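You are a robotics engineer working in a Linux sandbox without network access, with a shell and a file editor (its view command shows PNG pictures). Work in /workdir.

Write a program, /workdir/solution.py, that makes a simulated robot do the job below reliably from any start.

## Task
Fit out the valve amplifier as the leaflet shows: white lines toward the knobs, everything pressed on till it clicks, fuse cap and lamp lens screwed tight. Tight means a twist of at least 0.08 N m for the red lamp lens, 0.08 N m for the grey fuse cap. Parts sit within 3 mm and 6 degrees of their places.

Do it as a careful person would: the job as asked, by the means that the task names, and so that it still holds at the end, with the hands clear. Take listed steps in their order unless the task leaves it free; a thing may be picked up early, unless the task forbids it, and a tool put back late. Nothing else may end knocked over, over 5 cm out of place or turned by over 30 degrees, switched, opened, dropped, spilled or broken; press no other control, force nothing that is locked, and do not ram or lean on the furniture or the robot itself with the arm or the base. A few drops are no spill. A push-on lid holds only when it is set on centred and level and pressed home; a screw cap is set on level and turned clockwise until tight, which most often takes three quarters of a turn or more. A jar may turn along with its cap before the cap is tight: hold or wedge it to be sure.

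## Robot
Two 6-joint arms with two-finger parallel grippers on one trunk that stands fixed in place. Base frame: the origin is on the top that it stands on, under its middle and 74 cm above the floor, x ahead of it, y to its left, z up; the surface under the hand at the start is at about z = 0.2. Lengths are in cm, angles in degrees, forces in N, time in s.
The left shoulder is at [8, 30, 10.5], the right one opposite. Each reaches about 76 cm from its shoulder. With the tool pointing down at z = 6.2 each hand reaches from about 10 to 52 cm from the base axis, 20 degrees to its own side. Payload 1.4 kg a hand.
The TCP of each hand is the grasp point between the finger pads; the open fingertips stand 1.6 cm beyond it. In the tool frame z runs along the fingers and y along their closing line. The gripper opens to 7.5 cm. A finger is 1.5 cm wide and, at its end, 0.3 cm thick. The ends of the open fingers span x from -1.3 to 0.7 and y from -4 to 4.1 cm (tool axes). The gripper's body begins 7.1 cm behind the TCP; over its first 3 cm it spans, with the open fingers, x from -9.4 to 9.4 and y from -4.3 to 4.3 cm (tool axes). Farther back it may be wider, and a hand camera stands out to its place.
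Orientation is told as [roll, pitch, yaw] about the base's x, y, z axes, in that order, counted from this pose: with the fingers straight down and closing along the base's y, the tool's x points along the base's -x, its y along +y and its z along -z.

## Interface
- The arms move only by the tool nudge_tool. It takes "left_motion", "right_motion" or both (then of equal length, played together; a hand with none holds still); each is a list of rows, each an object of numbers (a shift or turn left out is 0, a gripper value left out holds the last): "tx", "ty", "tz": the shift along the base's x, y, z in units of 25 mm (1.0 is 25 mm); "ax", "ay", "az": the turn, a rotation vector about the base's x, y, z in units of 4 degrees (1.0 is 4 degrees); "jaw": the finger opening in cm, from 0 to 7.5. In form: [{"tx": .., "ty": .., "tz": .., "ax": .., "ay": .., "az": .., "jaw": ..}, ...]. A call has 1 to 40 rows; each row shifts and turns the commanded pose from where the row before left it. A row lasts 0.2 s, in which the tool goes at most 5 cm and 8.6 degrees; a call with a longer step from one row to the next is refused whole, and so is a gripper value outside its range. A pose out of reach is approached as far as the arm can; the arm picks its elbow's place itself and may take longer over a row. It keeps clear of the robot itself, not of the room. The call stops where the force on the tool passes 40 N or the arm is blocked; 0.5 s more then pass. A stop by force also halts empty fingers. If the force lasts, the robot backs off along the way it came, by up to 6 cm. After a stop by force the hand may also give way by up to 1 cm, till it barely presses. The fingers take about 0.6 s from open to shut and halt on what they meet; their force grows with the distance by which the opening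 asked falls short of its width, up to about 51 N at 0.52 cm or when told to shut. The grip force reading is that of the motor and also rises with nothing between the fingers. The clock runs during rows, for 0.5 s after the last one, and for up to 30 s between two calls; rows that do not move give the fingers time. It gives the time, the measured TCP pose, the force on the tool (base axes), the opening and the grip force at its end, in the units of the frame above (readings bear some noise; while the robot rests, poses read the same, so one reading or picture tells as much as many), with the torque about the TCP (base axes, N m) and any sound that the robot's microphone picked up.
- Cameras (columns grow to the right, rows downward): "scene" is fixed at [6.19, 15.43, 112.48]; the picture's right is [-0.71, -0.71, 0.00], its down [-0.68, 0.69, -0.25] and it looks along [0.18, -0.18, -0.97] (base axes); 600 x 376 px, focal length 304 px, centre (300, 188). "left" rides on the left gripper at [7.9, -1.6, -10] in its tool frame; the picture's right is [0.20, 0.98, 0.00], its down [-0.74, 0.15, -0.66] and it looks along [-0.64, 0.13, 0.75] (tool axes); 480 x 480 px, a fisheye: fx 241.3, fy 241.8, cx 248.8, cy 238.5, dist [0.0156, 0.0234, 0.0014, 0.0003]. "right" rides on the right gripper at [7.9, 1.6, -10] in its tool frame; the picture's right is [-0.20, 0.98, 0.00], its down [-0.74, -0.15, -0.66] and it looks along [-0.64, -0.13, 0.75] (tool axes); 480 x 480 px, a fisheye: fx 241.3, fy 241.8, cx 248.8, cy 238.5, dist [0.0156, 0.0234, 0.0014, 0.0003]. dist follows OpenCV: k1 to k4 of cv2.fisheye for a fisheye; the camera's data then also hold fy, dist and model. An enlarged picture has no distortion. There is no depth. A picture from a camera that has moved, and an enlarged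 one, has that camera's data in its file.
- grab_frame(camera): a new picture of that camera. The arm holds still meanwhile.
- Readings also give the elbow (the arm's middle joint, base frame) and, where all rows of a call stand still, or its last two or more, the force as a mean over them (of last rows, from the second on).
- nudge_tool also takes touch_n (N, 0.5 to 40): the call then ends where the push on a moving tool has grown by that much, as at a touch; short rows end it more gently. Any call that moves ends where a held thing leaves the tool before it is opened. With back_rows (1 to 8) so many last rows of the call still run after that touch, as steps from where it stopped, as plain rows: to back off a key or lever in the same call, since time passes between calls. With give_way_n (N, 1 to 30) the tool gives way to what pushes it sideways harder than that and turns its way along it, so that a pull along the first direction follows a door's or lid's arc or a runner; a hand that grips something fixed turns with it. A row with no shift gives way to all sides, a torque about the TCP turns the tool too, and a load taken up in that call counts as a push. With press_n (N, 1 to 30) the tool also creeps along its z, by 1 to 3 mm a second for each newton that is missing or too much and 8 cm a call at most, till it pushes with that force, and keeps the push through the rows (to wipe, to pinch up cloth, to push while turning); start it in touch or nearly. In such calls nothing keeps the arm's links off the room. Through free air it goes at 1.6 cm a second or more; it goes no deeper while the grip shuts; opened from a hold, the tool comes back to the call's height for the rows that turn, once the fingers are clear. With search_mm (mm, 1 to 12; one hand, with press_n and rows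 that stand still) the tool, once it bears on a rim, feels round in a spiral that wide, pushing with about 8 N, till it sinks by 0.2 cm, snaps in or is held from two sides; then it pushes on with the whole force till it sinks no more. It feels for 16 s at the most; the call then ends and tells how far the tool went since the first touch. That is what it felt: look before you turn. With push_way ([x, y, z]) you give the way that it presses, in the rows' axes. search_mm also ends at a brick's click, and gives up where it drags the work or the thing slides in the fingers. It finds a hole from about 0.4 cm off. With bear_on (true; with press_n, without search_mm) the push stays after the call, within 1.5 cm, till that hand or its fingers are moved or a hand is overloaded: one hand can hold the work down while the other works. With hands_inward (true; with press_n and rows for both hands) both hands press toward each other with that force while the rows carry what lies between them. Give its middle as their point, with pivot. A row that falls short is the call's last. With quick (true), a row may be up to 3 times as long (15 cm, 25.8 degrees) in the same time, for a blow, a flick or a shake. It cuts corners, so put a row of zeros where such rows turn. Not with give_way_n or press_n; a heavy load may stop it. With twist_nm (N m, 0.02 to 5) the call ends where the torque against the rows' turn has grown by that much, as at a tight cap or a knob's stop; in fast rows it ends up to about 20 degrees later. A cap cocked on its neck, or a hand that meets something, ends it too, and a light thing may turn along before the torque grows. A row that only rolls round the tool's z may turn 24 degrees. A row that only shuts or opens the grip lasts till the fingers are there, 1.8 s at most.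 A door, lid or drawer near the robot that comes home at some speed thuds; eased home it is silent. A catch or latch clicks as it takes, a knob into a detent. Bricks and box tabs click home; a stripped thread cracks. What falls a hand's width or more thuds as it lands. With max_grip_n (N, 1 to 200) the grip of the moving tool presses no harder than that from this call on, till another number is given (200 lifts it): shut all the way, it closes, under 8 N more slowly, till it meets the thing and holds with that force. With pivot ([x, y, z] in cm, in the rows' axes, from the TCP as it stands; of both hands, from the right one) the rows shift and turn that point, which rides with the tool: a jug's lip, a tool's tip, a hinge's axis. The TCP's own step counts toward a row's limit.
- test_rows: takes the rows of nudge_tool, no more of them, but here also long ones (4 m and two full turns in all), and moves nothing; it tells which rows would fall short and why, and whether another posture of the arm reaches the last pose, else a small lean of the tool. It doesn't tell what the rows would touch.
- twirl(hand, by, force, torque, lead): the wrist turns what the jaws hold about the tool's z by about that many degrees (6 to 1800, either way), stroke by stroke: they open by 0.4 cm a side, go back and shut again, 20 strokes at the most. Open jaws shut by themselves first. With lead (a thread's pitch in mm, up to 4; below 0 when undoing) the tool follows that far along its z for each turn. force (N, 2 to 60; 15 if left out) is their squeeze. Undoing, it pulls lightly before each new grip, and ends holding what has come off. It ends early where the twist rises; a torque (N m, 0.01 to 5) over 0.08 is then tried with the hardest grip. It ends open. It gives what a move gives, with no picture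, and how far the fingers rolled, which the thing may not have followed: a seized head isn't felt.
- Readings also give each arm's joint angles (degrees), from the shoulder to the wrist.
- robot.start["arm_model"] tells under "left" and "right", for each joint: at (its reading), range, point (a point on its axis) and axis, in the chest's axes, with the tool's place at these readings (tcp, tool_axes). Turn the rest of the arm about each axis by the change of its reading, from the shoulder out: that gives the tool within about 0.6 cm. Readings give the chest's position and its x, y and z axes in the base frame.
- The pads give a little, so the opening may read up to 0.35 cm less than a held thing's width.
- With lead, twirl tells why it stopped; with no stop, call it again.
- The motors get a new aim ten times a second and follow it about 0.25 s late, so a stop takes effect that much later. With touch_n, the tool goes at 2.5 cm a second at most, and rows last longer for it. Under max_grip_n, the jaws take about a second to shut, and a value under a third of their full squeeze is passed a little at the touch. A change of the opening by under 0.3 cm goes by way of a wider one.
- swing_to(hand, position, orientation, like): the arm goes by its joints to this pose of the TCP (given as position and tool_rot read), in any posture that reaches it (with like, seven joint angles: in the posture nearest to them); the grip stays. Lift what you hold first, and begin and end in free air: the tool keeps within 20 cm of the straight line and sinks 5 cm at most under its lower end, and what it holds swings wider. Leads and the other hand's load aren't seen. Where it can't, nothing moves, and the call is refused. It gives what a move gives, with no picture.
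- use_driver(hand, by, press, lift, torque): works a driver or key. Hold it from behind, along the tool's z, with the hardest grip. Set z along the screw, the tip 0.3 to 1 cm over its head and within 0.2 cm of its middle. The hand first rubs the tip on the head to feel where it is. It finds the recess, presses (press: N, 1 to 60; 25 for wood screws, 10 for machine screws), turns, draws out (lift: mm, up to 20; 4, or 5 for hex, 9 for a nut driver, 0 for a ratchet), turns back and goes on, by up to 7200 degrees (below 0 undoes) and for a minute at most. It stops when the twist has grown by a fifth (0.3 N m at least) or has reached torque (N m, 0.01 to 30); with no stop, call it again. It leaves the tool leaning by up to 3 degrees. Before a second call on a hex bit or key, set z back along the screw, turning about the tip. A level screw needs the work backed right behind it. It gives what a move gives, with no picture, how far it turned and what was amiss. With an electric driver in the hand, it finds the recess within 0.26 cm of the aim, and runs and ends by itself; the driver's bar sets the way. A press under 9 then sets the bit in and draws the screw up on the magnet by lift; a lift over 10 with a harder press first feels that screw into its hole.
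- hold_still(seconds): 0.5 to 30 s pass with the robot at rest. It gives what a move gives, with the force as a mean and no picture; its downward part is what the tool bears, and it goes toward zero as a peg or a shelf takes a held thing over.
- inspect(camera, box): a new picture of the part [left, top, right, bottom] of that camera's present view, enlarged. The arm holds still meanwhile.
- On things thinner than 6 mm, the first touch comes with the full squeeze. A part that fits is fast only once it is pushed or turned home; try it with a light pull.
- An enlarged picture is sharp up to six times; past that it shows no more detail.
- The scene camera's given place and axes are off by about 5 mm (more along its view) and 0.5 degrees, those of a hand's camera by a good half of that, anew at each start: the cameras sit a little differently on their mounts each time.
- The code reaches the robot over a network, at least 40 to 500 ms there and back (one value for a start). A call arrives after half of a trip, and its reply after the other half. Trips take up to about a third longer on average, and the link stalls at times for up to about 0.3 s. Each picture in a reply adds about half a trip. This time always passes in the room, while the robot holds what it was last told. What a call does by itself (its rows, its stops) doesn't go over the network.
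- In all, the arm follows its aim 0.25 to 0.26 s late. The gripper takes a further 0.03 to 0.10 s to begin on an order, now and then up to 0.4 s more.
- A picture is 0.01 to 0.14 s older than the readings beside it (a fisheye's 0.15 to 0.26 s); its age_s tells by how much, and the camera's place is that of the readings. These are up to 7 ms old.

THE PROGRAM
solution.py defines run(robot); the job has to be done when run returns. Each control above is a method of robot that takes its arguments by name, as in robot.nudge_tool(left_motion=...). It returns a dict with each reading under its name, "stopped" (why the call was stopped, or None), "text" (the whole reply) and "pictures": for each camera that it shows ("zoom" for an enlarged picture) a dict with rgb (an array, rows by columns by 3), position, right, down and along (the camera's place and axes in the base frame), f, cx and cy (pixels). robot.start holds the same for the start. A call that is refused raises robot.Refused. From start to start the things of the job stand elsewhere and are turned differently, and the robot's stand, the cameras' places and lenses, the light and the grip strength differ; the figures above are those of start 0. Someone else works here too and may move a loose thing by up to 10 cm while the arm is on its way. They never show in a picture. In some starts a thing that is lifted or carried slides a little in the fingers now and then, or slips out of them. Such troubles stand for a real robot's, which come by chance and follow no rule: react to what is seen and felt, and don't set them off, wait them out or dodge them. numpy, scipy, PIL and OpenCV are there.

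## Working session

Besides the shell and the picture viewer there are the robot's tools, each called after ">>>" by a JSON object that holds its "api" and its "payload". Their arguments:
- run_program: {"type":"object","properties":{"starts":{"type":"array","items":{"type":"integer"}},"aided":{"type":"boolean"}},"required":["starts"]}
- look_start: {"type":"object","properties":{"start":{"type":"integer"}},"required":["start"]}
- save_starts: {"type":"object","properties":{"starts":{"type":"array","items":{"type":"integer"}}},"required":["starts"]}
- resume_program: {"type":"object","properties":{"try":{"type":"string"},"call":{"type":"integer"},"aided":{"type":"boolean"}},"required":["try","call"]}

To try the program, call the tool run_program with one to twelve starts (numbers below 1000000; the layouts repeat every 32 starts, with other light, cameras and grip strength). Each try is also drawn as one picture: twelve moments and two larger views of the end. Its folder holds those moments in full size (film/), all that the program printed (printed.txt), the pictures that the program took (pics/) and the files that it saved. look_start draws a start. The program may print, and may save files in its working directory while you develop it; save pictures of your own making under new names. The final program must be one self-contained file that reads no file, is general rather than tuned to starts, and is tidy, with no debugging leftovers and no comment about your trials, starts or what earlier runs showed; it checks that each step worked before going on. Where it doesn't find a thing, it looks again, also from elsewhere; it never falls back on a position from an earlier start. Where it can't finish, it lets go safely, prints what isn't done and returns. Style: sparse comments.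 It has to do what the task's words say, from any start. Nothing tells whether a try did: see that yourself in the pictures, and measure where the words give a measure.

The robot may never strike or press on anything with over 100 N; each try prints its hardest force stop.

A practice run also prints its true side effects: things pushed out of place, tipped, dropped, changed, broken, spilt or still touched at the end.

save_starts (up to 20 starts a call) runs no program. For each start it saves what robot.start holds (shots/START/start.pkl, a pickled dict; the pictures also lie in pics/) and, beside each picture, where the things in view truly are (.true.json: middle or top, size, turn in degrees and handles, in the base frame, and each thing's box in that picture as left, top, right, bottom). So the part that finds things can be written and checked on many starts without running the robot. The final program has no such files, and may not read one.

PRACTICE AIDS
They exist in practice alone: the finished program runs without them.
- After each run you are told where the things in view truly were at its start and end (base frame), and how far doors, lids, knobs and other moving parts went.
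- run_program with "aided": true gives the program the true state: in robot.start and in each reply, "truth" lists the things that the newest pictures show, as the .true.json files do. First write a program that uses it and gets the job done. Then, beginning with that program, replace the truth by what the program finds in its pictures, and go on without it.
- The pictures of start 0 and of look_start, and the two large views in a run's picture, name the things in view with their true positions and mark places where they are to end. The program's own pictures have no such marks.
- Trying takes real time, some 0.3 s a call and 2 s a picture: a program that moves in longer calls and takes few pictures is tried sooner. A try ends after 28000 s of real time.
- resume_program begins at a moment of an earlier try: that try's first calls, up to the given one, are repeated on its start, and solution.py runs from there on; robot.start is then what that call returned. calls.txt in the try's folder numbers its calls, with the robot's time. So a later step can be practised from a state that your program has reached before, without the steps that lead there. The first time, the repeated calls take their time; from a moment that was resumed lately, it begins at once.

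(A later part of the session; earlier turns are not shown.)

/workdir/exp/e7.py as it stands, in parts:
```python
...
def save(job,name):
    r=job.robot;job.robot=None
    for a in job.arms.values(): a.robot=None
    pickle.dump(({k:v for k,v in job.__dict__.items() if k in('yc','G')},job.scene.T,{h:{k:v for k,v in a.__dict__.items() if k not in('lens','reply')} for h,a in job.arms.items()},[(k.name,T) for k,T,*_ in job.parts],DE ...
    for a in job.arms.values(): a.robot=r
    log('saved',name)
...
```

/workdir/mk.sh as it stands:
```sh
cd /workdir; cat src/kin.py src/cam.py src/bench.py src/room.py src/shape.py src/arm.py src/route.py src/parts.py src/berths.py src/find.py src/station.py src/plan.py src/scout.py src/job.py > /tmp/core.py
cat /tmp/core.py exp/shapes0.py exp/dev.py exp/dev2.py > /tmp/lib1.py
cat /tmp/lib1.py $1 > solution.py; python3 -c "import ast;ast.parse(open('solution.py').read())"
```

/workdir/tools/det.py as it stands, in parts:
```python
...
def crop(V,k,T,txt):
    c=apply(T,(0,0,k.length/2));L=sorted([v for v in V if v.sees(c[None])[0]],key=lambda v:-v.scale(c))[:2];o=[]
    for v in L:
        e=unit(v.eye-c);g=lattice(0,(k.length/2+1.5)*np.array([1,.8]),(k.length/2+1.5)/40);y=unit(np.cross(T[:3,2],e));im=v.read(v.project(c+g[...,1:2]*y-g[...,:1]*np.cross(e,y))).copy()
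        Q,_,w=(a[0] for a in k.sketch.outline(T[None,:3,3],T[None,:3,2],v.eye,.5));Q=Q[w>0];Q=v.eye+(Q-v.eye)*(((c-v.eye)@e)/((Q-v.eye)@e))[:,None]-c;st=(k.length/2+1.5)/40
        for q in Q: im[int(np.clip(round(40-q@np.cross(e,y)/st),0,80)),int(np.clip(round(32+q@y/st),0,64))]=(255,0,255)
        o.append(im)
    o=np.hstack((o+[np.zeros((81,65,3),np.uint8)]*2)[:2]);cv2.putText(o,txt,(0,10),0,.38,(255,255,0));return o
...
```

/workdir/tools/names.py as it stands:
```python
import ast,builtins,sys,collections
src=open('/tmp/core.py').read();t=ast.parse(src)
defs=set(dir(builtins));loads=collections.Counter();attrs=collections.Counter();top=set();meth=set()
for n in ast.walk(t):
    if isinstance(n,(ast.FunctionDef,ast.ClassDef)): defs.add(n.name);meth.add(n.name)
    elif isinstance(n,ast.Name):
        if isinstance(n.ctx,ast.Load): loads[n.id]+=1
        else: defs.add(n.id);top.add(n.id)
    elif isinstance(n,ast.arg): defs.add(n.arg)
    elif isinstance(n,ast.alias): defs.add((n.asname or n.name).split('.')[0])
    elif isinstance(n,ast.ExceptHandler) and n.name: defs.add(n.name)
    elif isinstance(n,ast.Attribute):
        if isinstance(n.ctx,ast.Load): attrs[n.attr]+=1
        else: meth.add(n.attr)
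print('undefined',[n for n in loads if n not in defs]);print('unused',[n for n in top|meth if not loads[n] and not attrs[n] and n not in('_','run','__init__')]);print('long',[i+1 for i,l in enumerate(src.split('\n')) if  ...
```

```bash
cd /workdir; sh mk.sh exp/trace.py; python3 tools/names.py; cp /tmp/core.py solution.py; grep -n -E "open\(|pickle|DEV|log\(" solution.py | grep -v "np.log\|math.log\|# Colours" ; wc solution.py
```

```text
undefined []
unused []
long []
  2478  16888 125571 solution.py
```

>>> {"api": "run_program", "payload": {"starts": [241,198,199,200,201,202,203,204,205,206,207,208]}}

```text
start 241: the program ran to its end; ended at 1786 s after 1066 calls; force stops 0; side effects: none; picture: runs/042_start241/film.png
truly, at the start (base frame, cm): white cartridge fuse middle [25.4, 15.5, 1.8], turned 90.0 degrees; blue can capacitor middle [46.6, 30.6, 1.9], turned 35.0 degrees; blue can capacitor middle [16.6, 20.5, 4.5], turned 63.0 degrees; small red valve middle [31.8, 30.5, 4.1], turned 120.0 degrees; small red valve middle [14.2, -5.4, 3.9], turned -78.0 degrees; screening can middle [22.4, -43.3, 4.4], turned 85.0 degrees; screening can middle [51.4, -34.5, 4.4], turned 91.0 degrees; big brown valve middle [44.7, 22.0, 6.4], turned -80.0 degrees; big brown valve middle [12.9, 9.3, 2.0], turned 48.0 degrees; tall black valve middle [44.6, 15.5, 5.6], turned -106.0 degrees; red lamp lens middle [19.2, -34.7, 1.0], turned -36.0 degrees; big cream knob middle [30.0, -36.6, 1.2], turned -109.0 degrees; small black knob middle [32.3, -29.0, 1.2], turned -71.0 degrees; small black knob middle [15.4, -13.2, 1.0], turned 122.0 degrees; clamp bridge middle [38.9, 38.3, 0.6], turned -99.0 degrees; white disc clamp middle [32.0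, 37.0, 1.0], turned 90.0 degrees
truly, at the end (base frame, cm): white cartridge fuse middle [28.2, -19.7, 7.9], turned 50.0 degrees; blue can capacitor middle [42.8, -10.5, 10.8], turned -90.0 degrees; blue can capacitor middle [42.8, -4.5, 10.8], turned -91.0 degrees; screening can middle [35.8, -0.9, 10.5], turned -165.0 degrees; screening can middle [35.8, 5.1, 10.5], turned 150.0 degrees; big brown valve middle [35.8, -7.3, 12.2], turned -91.0 degrees; big brown valve middle [35.8, -13.9, 12.2], turned -92.0 degrees; tall black valve middle [35.8, -20.1, 11.4], turned -89.0 degrees; grey fuse cap middle [28.2, -19.7, 8.8], turned 170.0 degrees; red lamp lens middle [28.2, -13.7, 7.3], turned 125.0 degrees; big cream knob middle [28.2, 4.3, 7.6], turned -59.0 degrees; small black knob middle [28.2, -1.9, 7.6], turned -42.0 degrees; small black knob middle [28.2, -7.5, 7.6], turned -169.0 degrees; drive frame middle [34.8, 59.0, 2.9], turned -90.0 degrees; laser deck middle [41.0, 77.5, 1.3], turned -86.0 degrees; grey gear middle [25.0, 46.2, 0.9], turned 90.0 degrees

start 198: the program ran to its end; ended at 2046 s after 1129 calls; force stops 0; side effects: none; picture: runs/042_start198/film.png
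truly, at the start (base frame, cm): blue can capacitor middle [16.6, -13.6, 4.5], turned -25.0 degrees; blue can capacitor middle [5.6, -11.7, 4.5], turned -108.0 degrees; small red valve middle [30.9, 12.5, 3.9], turned 59.0 degrees; small red valve middle [12.8, 0.1, 3.9], turned -5.0 degrees; screening can middle [29.5, -63.3, 4.4], turned 117.0 degrees; screening can middle [57.2, -60.1, 4.3], turned 11.0 degrees; big brown valve middle [44.6, 6.9, 6.4], turned -78.0 degrees; big brown valve middle [54.2, 9.2, 2.0], turned -45.0 degrees; tall black valve middle [44.1, 12.9, 1.6], turned 89.0 degrees; grey fuse cap middle [48.7, -50.2, 1.3], turned 13.0 degrees; red lamp lens middle [13.0, -54.5, 1.0], turned -13.0 degrees; big cream knob middle [36.1, -52.3, 1.2], turned 72.0 degrees; small black knob middle [13.1, -23.9, 1.0], turned 84.0 degrees; small black knob middle [14.3, -35.2, 1.0], turned -118.0 degrees; black test lead middle [20.1, -64.5, 0.4]; clamp bridge middle [39.0, 24.5, 0.6], turned -93.0 degrees
truly, at the end (base frame, cm): white cartridge fuse middle [28.2, -34.8, 7.9], turned 72.0 degrees; blue can capacitor middle [42.9, -19.7, 10.8], turned -91.0 degrees; blue can capacitor middle [42.9, -25.7, 10.8], turned -91.0 degrees; small red valve middle [36.0, -10.0, 10.3], turned -93.0 degrees; small red valve middle [35.9, -16.0, 10.3], turned -91.0 degrees; screening can middle [36.0, -10.0, 10.5], turned -153.0 degrees; screening can middle [35.9, -16.0, 10.5], turned 61.0 degrees; big brown valve middle [35.9, -22.4, 12.2], turned -90.0 degrees; big brown valve middle [35.8, -29.0, 12.2], turned -90.0 degrees; tall black valve middle [35.8, -35.2, 11.4], turned -92.0 degrees; grey fuse cap middle [28.2, -34.8, 8.8], turned 3.0 degrees; red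 lamp lens middle [28.2, -28.8, 7.3], turned -24.0 degrees; big cream knob middle [28.4, -10.8, 7.6], turned 129.0 degrees; small black knob middle [28.3, -22.6, 7.6], turned 156.0 degrees; small black knob middle [28.3, -17.0, 7.6], turned 103.0 degrees; black plug middle [10.7, -62.7, 0.8], turned 90.0 degrees

start 199: the program ran to its end; ended at 1729 s after 852 calls; force stops 0; side effects: none; picture: runs/042_start199/film.png
truly, at the start (base frame, cm): white cartridge fuse middle [25.4, 20.5, 1.8], turned 90.0 degrees; blue can capacitor middle [17.7, 34.0, 4.5], turned -157.0 degrees; blue can capacitor middle [32.2, 15.7, 4.7], turned 1.0 degrees; small red valve middle [51.7, 32.1, 3.9], turned 81.0 degrees; small red valve middle [32.2, 32.5, 3.9], turned -136.0 degrees; screening can middle [34.0, -32.9, 4.4], turned 130.0 degrees; screening can middle [45.4, -32.4, 4.4], turned -74.0 degrees; big brown valve middle [41.8, 34.6, 2.1], turned -91.0 degrees; big brown valve middle [38.2, 20.5, 6.4], turned -99.0 degrees; tall black valve middle [9.6, 14.0, 1.6], turned -108.0 degrees; grey fuse cap middle [24.1, -26.1, 1.3], turned -104.0 degrees; red lamp lens middle [58.8, -29.0, 1.0], turned -30.0 degrees; big cream knob middle [40.6, -39.1, 1.0], turned -70.0 degrees; small black knob middle [25.5, -38.7, 1.2], turned -158.0 degrees; small black knob middle [44.8, -24.3, 1.2], turned 2.0 degrees; white disc clamp middle [32.0, 42.0, 1.0], turned 90.0 degrees
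truly, at the end (base frame, cm): white cartridge fuse middle [28.2, -14.7, 7.9], turned 59.0 degrees; blue can capacitor middle [42.8, -5.5, 10.8], turned -90.0 degrees; blue can capacitor middle [42.8, 0.5, 10.8], turned -89.0 degrees; small red valve middle [35.8, 4.1, 10.3], turned -90.0 degrees; screening can middle [35.8, 4.1, 10.5], turned -152.0 degrees; screening can middle [35.8, 10.1, 10.5], turned -4.0 degrees; big brown valve middle [35.8, -8.9, 12.2], turned -90.0 degrees; big brown valve middle [35.8, -2.3, 12.2], turned -90.0 degrees; tall black valve middle [35.8, -15.1, 11.4], turned -90.0 degrees; grey fuse cap middle [28.2, -14.7, 8.8], turned -33.0 degrees; red lamp lens middle [28.2, -8.7, 7.3], turned -49.0 degrees; big cream knob middle [28.2, 9.3, 7.6], turned -30.0 degrees; small black knob middle [28.2, -2.5, 7.6], turned -8.0 degrees; small black knob middle [28.2, 3.1, 7.6], turned 62.0 degrees; test supply middle [25.0, -67.8, 3.0], turned -90.0 degrees; green test lead middle [20.1, -58.5, 0.4]

start 200: the program ran to its end; ended at 1511 s after 930 calls; force stops 0; side effects: none; picture: runs/042_start200/film.png
truly, at the start (base frame, cm): white cartridge fuse middle [25.4, 20.5, 1.8], turned 90.0 degrees; blue can capacitor middle [12.7, 11.2, 4.5], turned 15.0 degrees; blue can capacitor middle [31.8, 20.5, 5.0], turned -72.0 degrees; small red valve middle [53.2, 22.1, 3.9], turned 167.0 degrees; small red valve middle [35.2, 34.2, 4.1], turned -101.0 degrees; screening can middle [21.8, -31.7, 4.4], turned 157.0 degrees; screening can middle [59.6, -30.3, 4.3], turned -30.0 degrees; big brown valve middle [44.6, 26.9, 6.4], turned -78.0 degrees; big brown valve middle [43.2, 34.5, 2.5], turned 165.0 degrees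; tall black valve middle [28.1, 38.1, 1.8], turned -7.0 degrees; grey fuse cap middle [18.5, -10.5, 1.2], turned 7.0 degrees; red lamp lens middle [18.8, -20.9, 1.0], turned -13.0 degrees; big cream knob middle [29.1, -22.5, 1.2], turned 124.0 degrees; small black knob middle [39.7, -30.6, 1.2], turned 111.0 degrees; small black knob middle [11.2, -12.3, 1.0], turned -180.0 degrees; clamp bridge middle [39.1, 44.5, 0.6], turned -94.0 degrees
truly, at the end (base frame, cm): white cartridge fuse middle [28.1, -14.7, 7.9], turned 58.0 degrees; blue can capacitor middle [42.8, -5.5, 10.8], turned -90.0 degrees; blue can capacitor middle [42.8, 0.5, 10.8], turned -90.0 degrees; small red valve middle [35.8, 4.1, 10.3], turned -89.0 degrees; small red valve middle [35.8, 10.1, 10.3], turned -91.0 degrees; screening can middle [35.8, 4.1, 10.5], turned 177.0 degrees; screening can middle [35.8, 10.1, 10.5], turned -21.0 degrees; big brown valve middle [35.8, -2.3, 12.2], turned -90.0 degrees; big brown valve middle [35.8, -8.9, 12.2], turned -90.0 degrees; tall black valve middle [35.8, -15.1, 11.4], turned -90.0 degrees; grey fuse cap middle [28.2, -14.7, 8.8], turned 28.0 degrees; red lamp lens middle [28.2, -8.7, 7.3], turned -35.0 degrees; big cream knob middle [28.2, 9.3, 7.6], turned 112.0 degrees; small black knob middle [28.2, 3.1, 7.6], turned -179.0 degrees; small black knob middle [28.2, -2.5, 7.6], turned -150.0 degrees; green plug middle [10.7, -60.3, 0.8], turned 90.0 degrees

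start 201: the program ran to its end; ended at 1731 s after 1007 calls; force stops 0; side effects: none; picture: runs/042_start201/film.png
truly, at the start (base frame, cm): blue can capacitor middle [12.2, 0.6, 4.5], turned -13.0 degrees; blue can capacitor middle [31.8, 0.5, 5.0], turned -72.0 degrees; small red valve middle [25.6, 7.0, 4.5], turned -135.0 degrees; small red valve middle [11.0, -5.6, 3.9], turned 107.0 degrees; screening can middle [17.1, -32.7, 4.3], turned 0.0 degrees; screening can middle [40.5, -63.5, 4.3], turned -122.0 degrees; big brown valve middle [38.4, 12.4, 2.0], turned 102.0 degrees; big brown valve middle [59.9, 11.0, 2.0], turned -2.0 degrees; tall black valve middle [15.4, -21.6, 1.6], turned -160.0 degrees; grey fuse cap middle [41.0, -53.0, 1.3], turned 88.0 degrees; red lamp lens middle [27.0, -53.4, 1.1], turned -167.0 degrees; big cream knob middle [34.0, -50.7, 1.2], turned -144.0 degrees; small black knob middle [43.9, -48.2, 1.2], turned -143.0 degrees; small black knob middle [38.5, -43.9, 1.2], turned 168.0 degrees; black test lead middle [20.1, -64.5, 0.4]; clamp bridge middle [39.0, 24.5, 0.6], turned -93.0 degrees
truly, at the end (base frame, cm): white cartridge fuse middle [28.1, -34.9, 7.9], turned 49.0 degrees; blue can capacitor middle [42.9, -25.9, 10.8], turned -91.0 degrees; blue can capacitor middle [42.9, -19.9, 10.8], turned -91.0 degrees; small red valve middle [36.0, -10.2, 10.3], turned -91.0 degrees; small red valve middle [36.0, -16.2, 10.3], turned -91.0 degrees; screening can middle [36.0, -16.2, 10.5], turned 40.0 degrees; screening can middle [36.0, -10.2, 10.5], turned -42.0 degrees; big brown valve middle [35.9, -22.6, 12.2], turned -91.0 degrees; big brown valve middle [35.8, -29.2, 12.2], turned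 -91.0 degrees; tall black valve middle [35.7, -35.4, 11.4], turned -92.0 degrees; grey fuse cap middle [28.1, -34.9, 8.8], turned 90.0 degrees; red lamp lens middle [28.2, -28.9, 7.3], turned -56.0 degrees; big cream knob middle [28.4, -10.9, 7.6], turned -95.0 degrees; small black knob middle [28.4, -17.1, 7.6], turned -92.0 degrees; small black knob middle [28.3, -22.7, 7.6], turned -61.0 degrees; black plug middle [10.7, -62.7, 0.8], turned 90.0 degrees

start 202: the program ran to its end; ended at 1995 s after 1151 calls; force stops 0; side effects: none; picture: runs/042_start202/film.png
truly, at the start (base frame, cm): white cartridge fuse middle [25.4, 25.5, 1.8], turned 90.0 degrees; blue can capacitor middle [17.4, 33.5, 4.5], turned -113.0 degrees; blue can capacitor middle [16.3, 3.6, 4.5], turned 154.0 degrees; small red valve middle [24.6, 37.9, 1.5], turned -96.0 degrees; small red valve middle [31.9, 32.0, 4.5], turned 83.0 degrees; screening can middle [26.2, -28.9, 4.4], turned 128.0 degrees; screening can middle [56.0, -30.6, 4.3], turned -122.0 degrees; big brown valve middle [54.6, 33.7, 2.0], turned -58.0 degrees; big brown valve middle [36.8, 39.6, 2.1], turned 110.0 degrees; tall black valve middle [16.6, 24.7, 1.7], turned 107.0 degrees; grey fuse cap middle [29.2, -16.3, 1.3], turned -175.0 degrees; red lamp lens middle [8.2, -0.5, 1.0], turned 0.0 degrees; big cream knob middle [42.9, -23.9, 1.2], turned -178.0 degrees; small black knob middle [35.0, -25.1, 1.2], turned -34.0 degrees; small black knob middle [20.1, -20.6, 1.2], turned 21.0 degrees; white disc clamp middle [32.0, 47.0, 1.0], turned 90.0 degrees
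truly, at the end (base frame, cm): blue can capacitor middle [42.8, -0.5, 10.8], turned -90.0 degrees; blue can capacitor middle [42.8, 5.5, 10.8], turned -90.0 degrees; small red valve middle [35.8, 9.1, 10.3], turned -89.0 degrees; screening can middle [35.8, 15.1, 10.5], turned 168.0 degrees; screening can middle [35.8, 9.1, 10.5], turned -72.0 degrees; big brown valve middle [35.8, 2.7, 12.2], turned -90.0 degrees; big brown valve middle [35.8, -3.9, 12.2], turned -90.0 degrees; tall black valve middle [35.8, -10.1, 11.4], turned -89.0 degrees; grey fuse cap middle [28.2, -9.7, 8.8], turned 136.0 degrees; red lamp lens middle [28.2, -3.7, 7.3], turned -100.0 degrees; big cream knob middle [28.2, 14.3, 7.6], turned -130.0 degrees; small black knob middle [28.2, 8.1, 7.6], turned 25.0 degrees; small black knob middle [28.2, 2.5, 7.6], turned 21.0 degrees; grey gear middle [25.0, 56.2, 0.9], turned 90.0 degrees; white gear middle [25.0, 49.5, 0.9], turned 90.0 degrees; red gear retainer middle [32.0, 56.2, 0.7], turned 90.0 degrees

start 203: the program ran to its end; ended at 1887 s after 1072 calls; force stops 0; side effects: none; picture: runs/042_start203/film.png
truly, at the start (base frame, cm): blue can capacitor middle [20.6, 19.6, 4.6], turned 89.0 degrees; blue can capacitor middle [17.3, -7.3, 4.5], turned -130.0 degrees; small red valve middle [35.7, 29.3, 4.1], turned 5.0 degrees; small red valve middle [54.8, 22.8, 3.9], turned -71.0 degrees; screening can middle [14.6, -28.0, 4.3], turned 64.0 degrees; screening can middle [41.9, -40.8, 4.4], turned 133.0 degrees; big brown valve middle [43.6, 27.8, 2.0], turned 89.0 degrees; big brown valve middle [15.4, 28.4, 2.0], turned -12.0 degrees; tall black valve middle [9.5, 12.6, 1.6], turned 128.0 degrees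; grey fuse cap middle [40.2, -32.8, 1.3], turned -48.0 degrees; red lamp lens middle [34.1, -41.8, 1.1], turned -45.0 degrees; big cream knob middle [34.3, -27.4, 1.2], turned 174.0 degrees; small black knob middle [32.9, -34.7, 1.2], turned 5.0 degrees; clamp bridge middle [39.0, 39.5, 0.6], turned -93.0 degrees; white disc clamp middle [32.0, 37.0, 1.0], turned 90.0 degrees; front bezel middle [46.0, 39.5, 1.6], turned -88.0 degrees
truly, at the end (base frame, cm): white cartridge fuse middle [28.2, -19.7, 7.9], turned 48.0 degrees; blue can capacitor middle [42.8, -4.5, 10.8], turned -90.0 degrees; blue can capacitor middle [42.8, -10.5, 10.8], turned -89.0 degrees; screening can middle [35.8, -0.9, 10.5], turned 103.0 degrees; screening can middle [35.8, 5.1, 10.5], turned -160.0 degrees; big brown valve middle [35.8, -13.9, 12.2], turned -90.0 degrees; big brown valve middle [35.8, -7.3, 12.2], turned -89.0 degrees; tall black valve middle [35.8, -20.1, 11.4], turned -91.0 degrees; grey fuse cap middle [28.2, -19.7, 8.8], turned -42.0 degrees; red lamp lens middle [28.2, -13.7, 7.3], turned 69.0 degrees; big cream knob middle [28.2, 4.3, 7.6], turned 154.0 degrees; small black knob middle [28.2, -7.5, 7.6], turned 170.0 degrees; small black knob middle [28.2, -1.9, 7.6], turned 30.0 degrees; blue plug middle [10.7, -54.7, 0.8], turned 90.0 degrees; green plug middle [10.7, -65.3, 0.8], turned 90.0 degrees; black plug middle [10.7, -51.3, 0.8], turned 90.0 degrees

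start 204: the program ran to its end; ended at 1744 s after 1023 calls; force stops 0; side effects: none; picture: runs/042_start204/film.png
truly, at the start (base frame, cm): white cartridge fuse middle [25.4, 20.5, 1.8], turned 90.0 degrees; blue can capacitor middle [18.2, 10.6, 4.5], turned -76.0 degrees; blue can capacitor middle [25.3, 31.8, 4.6], turned -135.0 degrees; small red valve middle [42.3, 35.1, 1.6], turned -179.0 degrees; small red valve middle [31.7, 36.1, 4.1], turned -167.0 degrees; screening can middle [41.3, -45.3, 4.3], turned -162.0 degrees; screening can middle [27.3, -26.3, 4.4], turned 73.0 degrees; big brown valve middle [8.9, 13.9, 2.0], turned -127.0 degrees; big brown valve middle [38.2, 20.5, 6.4], turned -99.0 degrees; tall black valve middle [54.2, 25.9, 1.6], turned 77.0 degrees; grey fuse cap middle [40.0, -22.8, 1.3], turned -146.0 degrees; red lamp lens middle [11.7, 0.1, 1.0], turned 148.0 degrees; big cream knob middle [40.1, -31.5, 1.2], turned -179.0 degrees; small black knob middle [20.2, -24.8, 1.2], turned -178.0 degrees; small black knob middle [35.0, -25.6, 1.2], turned -47.0 degrees; white disc clamp middle [32.0, 42.0, 1.0], turned 90.0 degrees
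truly, at the end (base frame, cm): white cartridge fuse middle [28.1, -14.7, 7.9], turned 48.0 degrees; blue can capacitor middle [42.8, 0.5, 10.8], turned -89.0 degrees; blue can capacitor middle [42.8, -5.5, 10.8], turned -90.0 degrees; small red valve middle [35.8, 4.1, 10.3], turned -91.0 degrees; small red valve middle [35.8, 10.1, 10.3], turned -89.0 degrees; screening can middle [35.8, 4.1, 10.5], turned -83.0 degrees; screening can middle [35.8, 10.1, 10.5], turned 114.0 degrees; big brown valve middle [35.8, -8.9, 12.2], turned -89.0 degrees; big brown valve middle [35.8, -2.3, 12.2], turned -91.0 degrees; tall black valve middle [35.8, -15.1, 11.4], turned -89.0 degrees; grey fuse cap middle [28.2, -14.7, 8.8], turned 165.0 degrees; red lamp lens middle [28.2, -8.7, 7.3], turned -122.0 degrees; big cream knob middle [28.2, 9.3, 7.6], turned -150.0 degrees; small black knob middle [28.2, -2.5, 7.6], turned -57.0 degrees; small black knob middle [28.2, 3.1, 7.6], turned -36.0 degrees; green plug middle [10.7, -60.3, 0.8], turned 90.0 degrees

start 205: the program ran to its end; ended at 1774 s after 1028 calls; force stops 0; side effects: none; picture: runs/042_start205/film.png
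truly, at the start (base frame, cm): blue can capacitor middle [11.7, 8.1, 4.5], turned 120.0 degrees; blue can capacitor middle [31.8, 0.5, 5.0], turned -72.0 degrees; small red valve middle [42.7, 14.1, 1.6], turned 165.0 degrees; small red valve middle [38.0, 15.3, 1.7], turned -159.0 degrees; screening can middle [35.3, -63.2, 4.4], turned 175.0 degrees; screening can middle [40.5, -42.3, 4.4], turned 77.0 degrees; big brown valve middle [50.4, 14.6, 2.0], turned -71.0 degrees; big brown valve middle [54.5, 3.7, 2.0], turned -105.0 degrees; tall black valve middle [44.6, 0.5, 5.6], turned -106.0 degrees; grey fuse cap middle [38.4, -50.6, 1.3], turned -46.0 degrees; red lamp lens middle [26.7, -48.7, 1.1], turned 112.0 degrees; big cream knob middle [17.5, -37.1, 1.0], turned 107.0 degrees; small black knob middle [49.8, -60.0, 1.0], turned 103.0 degrees; small black knob middle [18.3, -51.4, 1.0], turned 176.0 degrees; clamp bridge middle [38.0, 25.9, 0.6], turned -89.0 degrees; front bezel middle [46.0, 24.5, 1.6], turned -88.0 degrees
truly, at the end (base frame, cm): white cartridge fuse middle [28.2, -34.7, 7.9], turned 54.0 degrees; blue can capacitor middle [42.8, -19.5, 10.8], turned -90.0 degrees; blue can capacitor middle [42.8, -25.5, 10.8], turned -90.0 degrees; small red valve middle [35.8, -15.9, 10.3], turned -92.0 degrees; small red valve middle [35.8, -9.9, 10.3], turned -91.0 degrees; screening can middle [35.8, -9.9, 10.5], turned -105.0 degrees; screening can middle [35.8, -15.9, 10.5], turned 59.0 degrees; big brown valve middle [35.8, -22.3, 12.2], turned -90.0 degrees; big brown valve middle [35.8, -28.9, 12.2], turned -89.0 degrees; tall black valve middle [35.8, -35.1, 11.4], turned -89.0 degrees; grey fuse cap middle [28.2, -34.7, 8.8], turned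 -39.0 degrees; red lamp lens middle [28.2, -28.7, 7.3], turned 89.0 degrees; big cream knob middle [28.2, -10.7, 7.6], turned -53.0 degrees; small black knob middle [28.2, -22.5, 7.6], turned 132.0 degrees; small black knob middle [28.2, -16.9, 7.6], turned -70.0 degrees; black plug middle [10.7, -62.7, 0.8], turned 90.0 degrees

start 206: the program ran to its end; ended at 1971 s after 1244 calls; force stops 1, the hardest at 40 N; side effects: none; picture: runs/042_start206/film.png
truly, at the start (base frame, cm): blue can capacitor middle [28.9, 26.3, 1.9], turned -8.0 degrees; blue can capacitor middle [17.8, -9.0, 4.5], turned 59.0 degrees; small red valve middle [15.1, -0.5, 3.9], turned -87.0 degrees; small red valve middle [37.8, 28.2, 2.4], turned -171.0 degrees; screening can middle [19.0, -24.7, 4.4], turned 30.0 degrees; screening can middle [30.0, -54.7, 4.4], turned -179.0 degrees; big brown valve middle [46.5, 22.6, 2.0], turned 101.0 degrees; big brown valve middle [18.2, 8.4, 2.0], turned -132.0 degrees; tall black valve middle [16.9, 22.5, 1.6], turned 149.0 degrees; grey fuse cap middle [18.8, -30.6, 1.2], turned 10.0 degrees; red lamp lens middle [43.4, -41.2, 1.1], turned 163.0 degrees; big cream knob middle [25.8, -48.5, 1.2], turned 10.0 degrees; small black knob middle [14.1, -41.0, 1.0], turned 157.0 degrees; small black knob middle [35.3, -36.1, 1.2], turned -90.0 degrees; black test lead middle [20.1, -54.5, 0.4]; clamp bridge middle [39.0, 34.5, 0.6], turned -93.0 degrees
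truly, at the end (base frame, cm): white cartridge fuse middle [28.2, -24.7, 7.9], turned 71.0 degrees; blue can capacitor middle [42.8, -15.5, 10.8], turned -90.0 degrees; blue can capacitor middle [42.8, -9.5, 10.8], turned -90.0 degrees; small red valve middle [35.8, 0.1, 10.3], turned -89.0 degrees; screening can middle [35.8, -5.9, 10.5], turned 80.0 degrees; screening can middle [35.8, 0.1, 10.5], turned -78.0 degrees; big brown valve middle [35.8, -18.9, 12.2], turned -90.0 degrees; big brown valve middle [35.8, -12.3, 12.2], turned -91.0 degrees; tall black valve middle [35.8, -25.1, 11.4], turned -91.0 degrees; grey fuse cap middle [28.2, -24.7, 8.8], turned -25.0 degrees; red lamp lens middle [28.2, -18.7, 7.3], turned -83.0 degrees; big cream knob middle [28.2, -0.7, 7.6], turned 83.0 degrees; small black knob middle [28.2, -12.5, 7.6], turned -77.0 degrees; small black knob middle [28.2, -6.9, 7.6], turned -52.0 degrees; blue plug middle [10.7, -59.7, 0.8], turned 90.0 degrees; black plug middle [10.7, -56.3, 0.8], turned 90.0 degrees

start 207: the program ran to its end; ended at 1709 s after 1050 calls; force stops 0; side effects: none; picture: runs/042_start207/film.png
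truly, at the start (base frame, cm): blue can capacitor middle [31.5, 15.8, 1.9], turned -9.0 degrees; blue can capacitor middle [11.3, 0.9, 4.5], turned -26.0 degrees; small red valve middle [35.3, 12.1, 2.5], turned 36.0 degrees; small red valve middle [58.1, 4.8, 3.9], turned 119.0 degrees; screening can middle [25.3, -50.8, 4.4], turned -10.0 degrees; screening can middle [43.4, -44.8, 4.4], turned 101.0 degrees; big brown valve middle [16.3, -2.7, 2.0], turned 33.0 degrees; big brown valve middle [41.7, 14.1, 2.0], turned -62.0 degrees; tall black valve middle [44.6, 0.5, 5.6], turned -106.0 degrees; grey fuse cap middle [37.0, -56.2, 1.3], turned -149.0 degrees; red lamp lens middle [13.1, -39.7, 1.0], turned -115.0 degrees; big cream knob middle [43.2, -60.5, 1.0], turned -63.0 degrees; small black knob middle [48.4, -46.4, 1.2], turned -12.0 degrees; small black knob middle [25.1, -44.2, 1.2], turned -33.0 degrees; black test lead middle [20.1, -64.5, 0.4]; clamp bridge middle [39.0, 24.5, 0.6], turned -93.0 degrees
truly, at the end (base frame, cm): white cartridge fuse middle [28.1, -34.8, 7.9], turned 72.0 degrees; blue can capacitor middle [42.8, -25.7, 10.8], turned -90.0 degrees; blue can capacitor middle [42.9, -19.7, 10.8], turned -90.0 degrees; small red valve middle [35.9, -16.1, 10.3], turned -90.0 degrees; small red valve middle [35.9, -10.1, 10.3], turned -91.0 degrees; screening can middle [35.9, -10.1, 10.5], turned 69.0 degrees; screening can middle [35.9, -16.1, 10.5], turned 131.0 degrees; big brown valve middle [35.8, -22.5, 12.2], turned -90.0 degrees; big brown valve middle [35.8, -29.1, 12.2], turned -91.0 degrees; tall black valve middle [35.8, -35.3, 11.4], turned -89.0 degrees; grey fuse cap middle [28.2, -34.9, 8.8], turned -140.0 degrees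; red lamp lens middle [28.2, -28.9, 7.3], turned -118.0 degrees; big cream knob middle [28.3, -10.9, 7.6], turned -3.0 degrees; small black knob middle [28.2, -22.7, 7.6], turned -42.0 degrees; small black knob middle [28.3, -17.1, 7.6], turned 47.0 degrees; black plug middle [10.7, -61.4, 0.8], turned 82.0 degrees

start 208: the program ran to its end; ended at 2052 s after 1127 calls; force stops 0; side effects: none; picture: runs/042_start208/film.png
truly, at the start (base frame, cm): white cartridge fuse middle [25.4, 20.5, 1.8], turned 90.0 degrees; blue can capacitor middle [16.9, 18.0, 1.7], turned -84.0 degrees; blue can capacitor middle [31.8, 20.5, 5.0], turned -72.0 degrees; small red valve middle [15.5, -1.0, 3.9], turned -117.0 degrees; small red valve middle [53.4, 34.0, 3.9], turned 5.0 degrees; screening can middle [34.3, -37.1, 4.4], turned 33.0 degrees; big brown valve middle [52.7, 26.7, 2.0], turned -31.0 degrees; big brown valve middle [36.8, 35.3, 2.1], turned 77.0 degrees; tall black valve middle [28.0, 35.4, 1.8], turned -39.0 degrees; grey fuse cap middle [32.2, -23.5, 1.3], turned 27.0 degrees; red lamp lens middle [17.1, -13.7, 1.0], turned -31.0 degrees; big cream knob middle [65.2, -33.6, 1.0], turned 121.0 degrees; small black knob middle [48.3, -28.8, 1.2], turned 156.0 degrees; small black knob middle [37.4, -27.6, 1.2], turned -67.0 degrees; white disc clamp middle [32.0, 42.0, 1.0], turned 90.0 degrees; clamp bridge middle [39.0, 44.5, 0.6], turned -93.0 degrees
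truly, at the end (base frame, cm): white cartridge fuse middle [28.2, -14.7, 7.9], turned 57.0 degrees; blue can capacitor middle [42.8, -5.5, 10.8], turned -91.0 degrees; blue can capacitor middle [42.8, 0.5, 10.8], turned -90.0 degrees; screening can middle [35.8, 4.1, 10.5], turned 62.0 degrees; screening can middle [35.8, 10.1, 10.5], turned 114.0 degrees; big brown valve middle [35.8, -8.9, 12.2], turned -88.0 degrees; big brown valve middle [35.8, -2.3, 12.2], turned -90.0 degrees; tall black valve middle [35.8, -15.1, 11.4], turned -90.0 degrees; grey fuse cap middle [28.2, -14.7, 8.8], turned 28.0 degrees; red lamp lens middle [28.2, -8.7, 7.3], turned 12.0 degrees; big cream knob middle [28.2, 9.3, 7.6], turned -178.0 degrees; small black knob middle [28.2, -2.5, 7.6], turned -153.0 degrees; small black knob middle [28.2, 3.1, 7.6], turned 4.0 degrees; amplifier board jig middle [12.0, -77.0, 2.7], turned -90.0 degrees; green plug middle [10.7, -56.7, 0.8], turned 90.0 degrees; blue plug middle [10.7, -53.3, 0.8], turned 90.0 degrees
```

```bash
cd /workdir; wc -c runs/042*/printed.txt | head -14; cat runs/042*/printed.txt | head; grep -v -E "^[0-9]+ [0-9.]+ s [a-z_]+$" runs/042_start206/calls.txt | head; rm -f /tmp/a.png; python3 - <<'E'
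from PIL import Image,ImageDraw
import glob
fs=sorted(glob.glob('runs/042_*'))
out=Image.new('RGB',(1600,1020))
for i,r in enumerate(fs):
    im=Image.open(sorted(glob.glob(r+'/film/*.png'))[-1]).convert('RGB').crop((160,60,560,400));ImageDraw.Draw(im).text((3,3),r[-3:],fill=(255,0,0));out.paste(im,(400*(i%4),340*(i//4)))
out.save('/tmp/a.png')
E
grep -h "] rack" runs/03*_start{70,134,166,137,169,175,79}/log.txt 2>/dev/null; grep -h "SEATED [CT]" runs/037_start{166,169}/log.txt runs/039_start175/log.txt
```

```text
0 runs/042_start198/printed.txt
0 runs/042_start199/printed.txt
0 runs/042_start200/printed.txt
0 runs/042_start201/printed.txt
0 runs/042_start202/printed.txt
0 runs/042_start203/printed.txt
0 runs/042_start204/printed.txt
0 runs/042_start205/printed.txt
0 runs/042_start206/printed.txt
0 runs/042_start207/printed.txt
0 runs/042_start208/printed.txt
0 runs/042_start241/printed.txt
0 total
[7 12s p3] rack [-.07 .12 .00][.0 .0 -1.0]
[7 12s p3] rack [-.28 .06 .00][.0 .0 .0]
[7 13s p3] rack [-.41 -.19 .00][.0 .0 2.5]
[7 14s p3] rack [.02 -.39 .00][.0 .0 1.5]
[7 12s p3] rack [-.27 .22 .00][.0 .0 -1.0]
[7 12s p3] rack [-1.30 .29 .00][.0 .0 1.0]
[153 216s p55]   SEATED C [.1 -.2 -.0] yaw -1.0 tilt 0 fitted True
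[185 264s p62]   SEATED C [-.0 -.2 -.0] yaw 0.0 tilt 0 fitted True
[514 800s p122]   SEATED T [-.0 -.1 .0] yaw 0.0 tilt 0 fitted True
[159 297s p60]   SEATED C [-.0 -.1 -.0] yaw 1.0 tilt 0 fitted True
[188 354s p67]   SEATED C [-.0 -.1 -.0] yaw 1.0 tilt 0 fitted True
[640 1299s p152]   SEATED T [-.0 -.0 .0] yaw -1.0 tilt 0 fitted True
[148 229s p52]   SEATED C [-.0 -.1 -.0] yaw -1.0 tilt 0 fitted True
[220 350s p64]   SEATED C [-.0 -.1 -.0] yaw 0.0 tilt 0 fitted True
[638 1052s p141]   SEATED T [-.0 -.1 .0] yaw 1.0 tilt 0 fitted True
```

View /tmp/a.png

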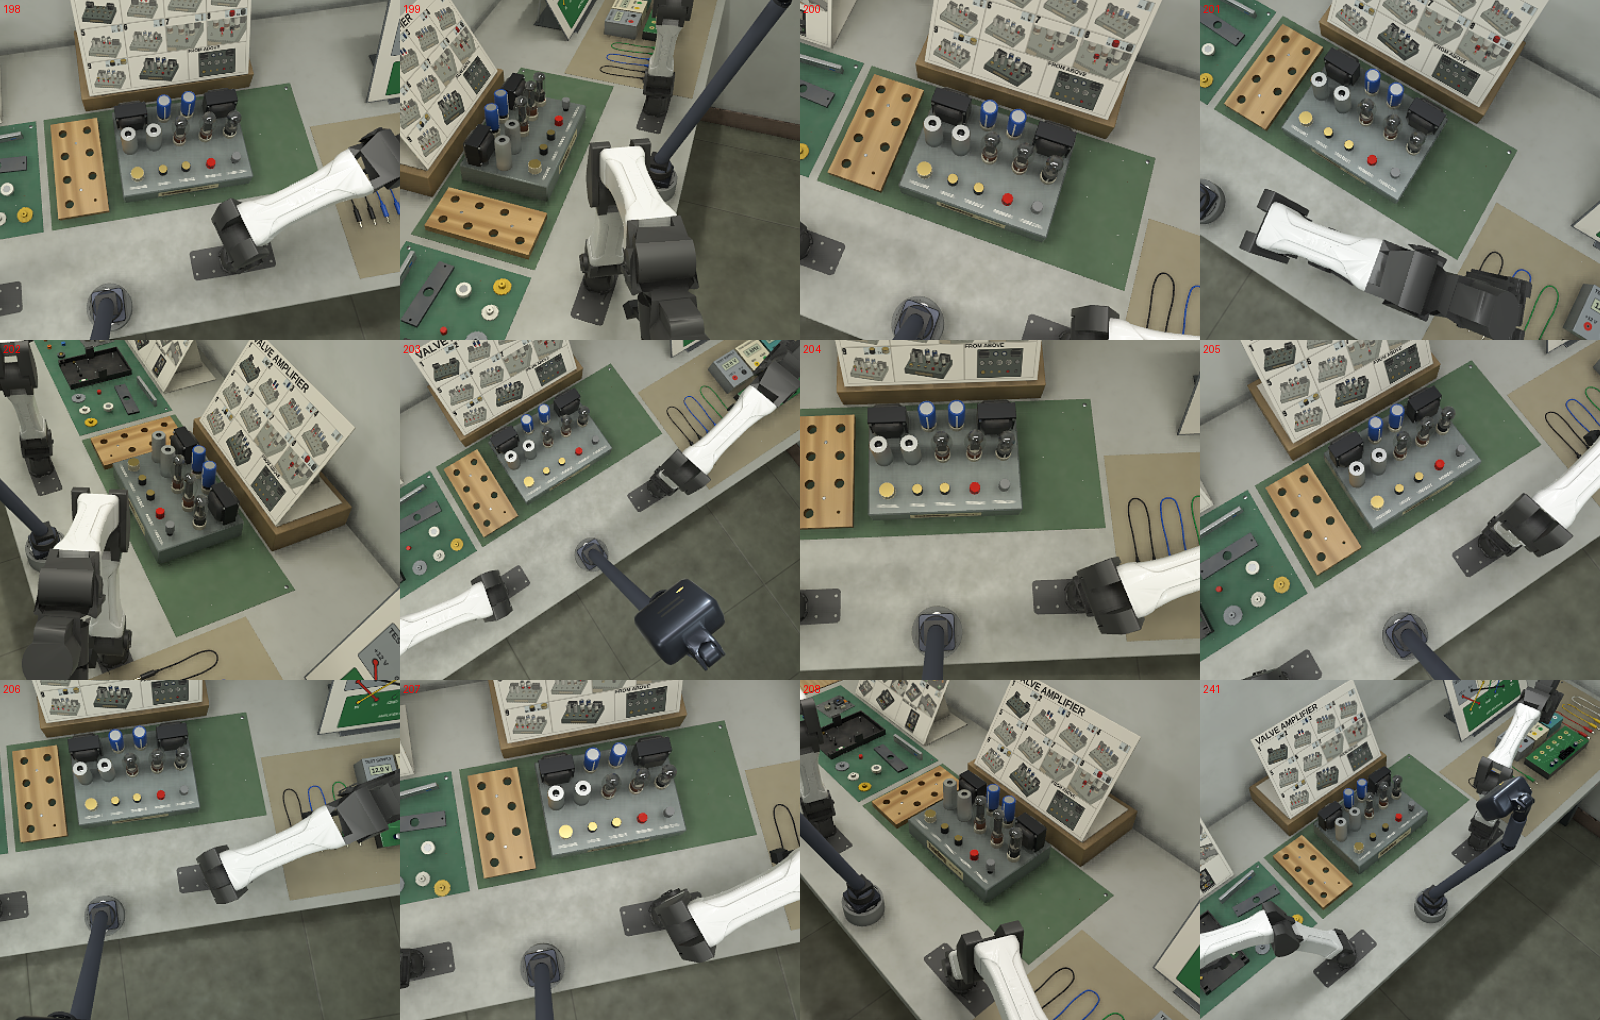

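```bash
cd /workdir && wc -l solution.py && ls -la solution.py && ls -dt */ | head; python3 -m py_compile solution.py && echo compiled; grep -nE "open\(|truth|pickle|imwrite|\.save\(|np\.load|DEBUG|debug" solution.py | head; grep -n "print(" solution.py; grep -nE "^(import|from) " solution.py
```

```text
2478 solution.py
-rw-r--r-- 1 agent agent 125571 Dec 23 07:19 solution.py
runs/
tools/
src/
exp/
shots/
pics/
start0/
compiled
2448:                print("While clearing away: %s" % snag)
2474:        print("Stopped: %s" % snag)
2478:            print("Not done: %s on %s" % (berth.kind.name, berth.name))
1:import copy
2:import math
3:import re
4:import numpy as np
5:import cv2
6:from scipy.linalg import block_diag
7:from scipy.optimize import least_squares
8:from scipy.spatial.transform import Rotation
```

```bash
cd /workdir && ls -d tries/042* runs/042* 2>/dev/null | head -20; find . -maxdepth 3 -path "*042*" | head -40
```

```text
runs/042_start198
runs/042_start199
runs/042_start200
runs/042_start201
runs/042_start202
runs/042_start203
runs/042_start204
runs/042_start205
runs/042_start206
runs/042_start207
runs/042_start208
runs/042_start241
./runs/042_start200
./runs/042_start200/film
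./runs/042_start200/calls.txt
./runs/042_start200/solution.py
./runs/042_start200/printed.txt
./runs/042_start200/pics
./runs/042_start200/film.png
./runs/042_start203
./runs/042_start203/film
./runs/042_start203/calls.txt
./runs/042_start203/solution.py
./runs/042_start203/printed.txt
./runs/042_start203/pics
./runs/042_start203/film.png
./runs/042_start208
./runs/042_start208/film
./runs/042_start208/calls.txt
./runs/042_start208/solution.py
./runs/042_start208/printed.txt
./runs/042_start208/pics
./runs/042_start208/film.png
./runs/042_start201
./runs/042_start201/film
./runs/042_start201/calls.txt
./runs/042_start201/solution.py
./runs/042_start201/printed.txt
./runs/042_start201/pics
./runs/042_start201/film.png
./runs/042_start241
./runs/042_start241/film
./runs/042_start241/calls.txt
./runs/042_start241/solution.py
./runs/042_start241/printed.txt
./runs/042_start241/pics
./runs/042_start241/film.png
./runs/042_start205
./runs/042_start205/film
./runs/042_start205/calls.txt
./runs/042_start205/solution.py
./runs/042_start205/printed.txt
```

```bash
cd /workdir && for d in runs/042_*; do cmp -s solution.py $d/solution.py && echo "$d same, printed $(wc -c < $d/printed.txt) bytes" || echo "$d DIFFERENT"; done
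```

```text
runs/042_start198 same, printed 0 bytes
runs/042_start199 same, printed 0 bytes
runs/042_start200 same, printed 0 bytes
runs/042_start201 same, printed 0 bytes
runs/042_start202 same, printed 0 bytes
runs/042_start203 same, printed 0 bytes
runs/042_start204 same, printed 0 bytes
runs/042_start205 same, printed 0 bytes
runs/042_start206 same, printed 0 bytes
runs/042_start207 same, printed 0 bytes
runs/042_start208 same, printed 0 bytes
runs/042_start241 same, printed 0 bytes
```

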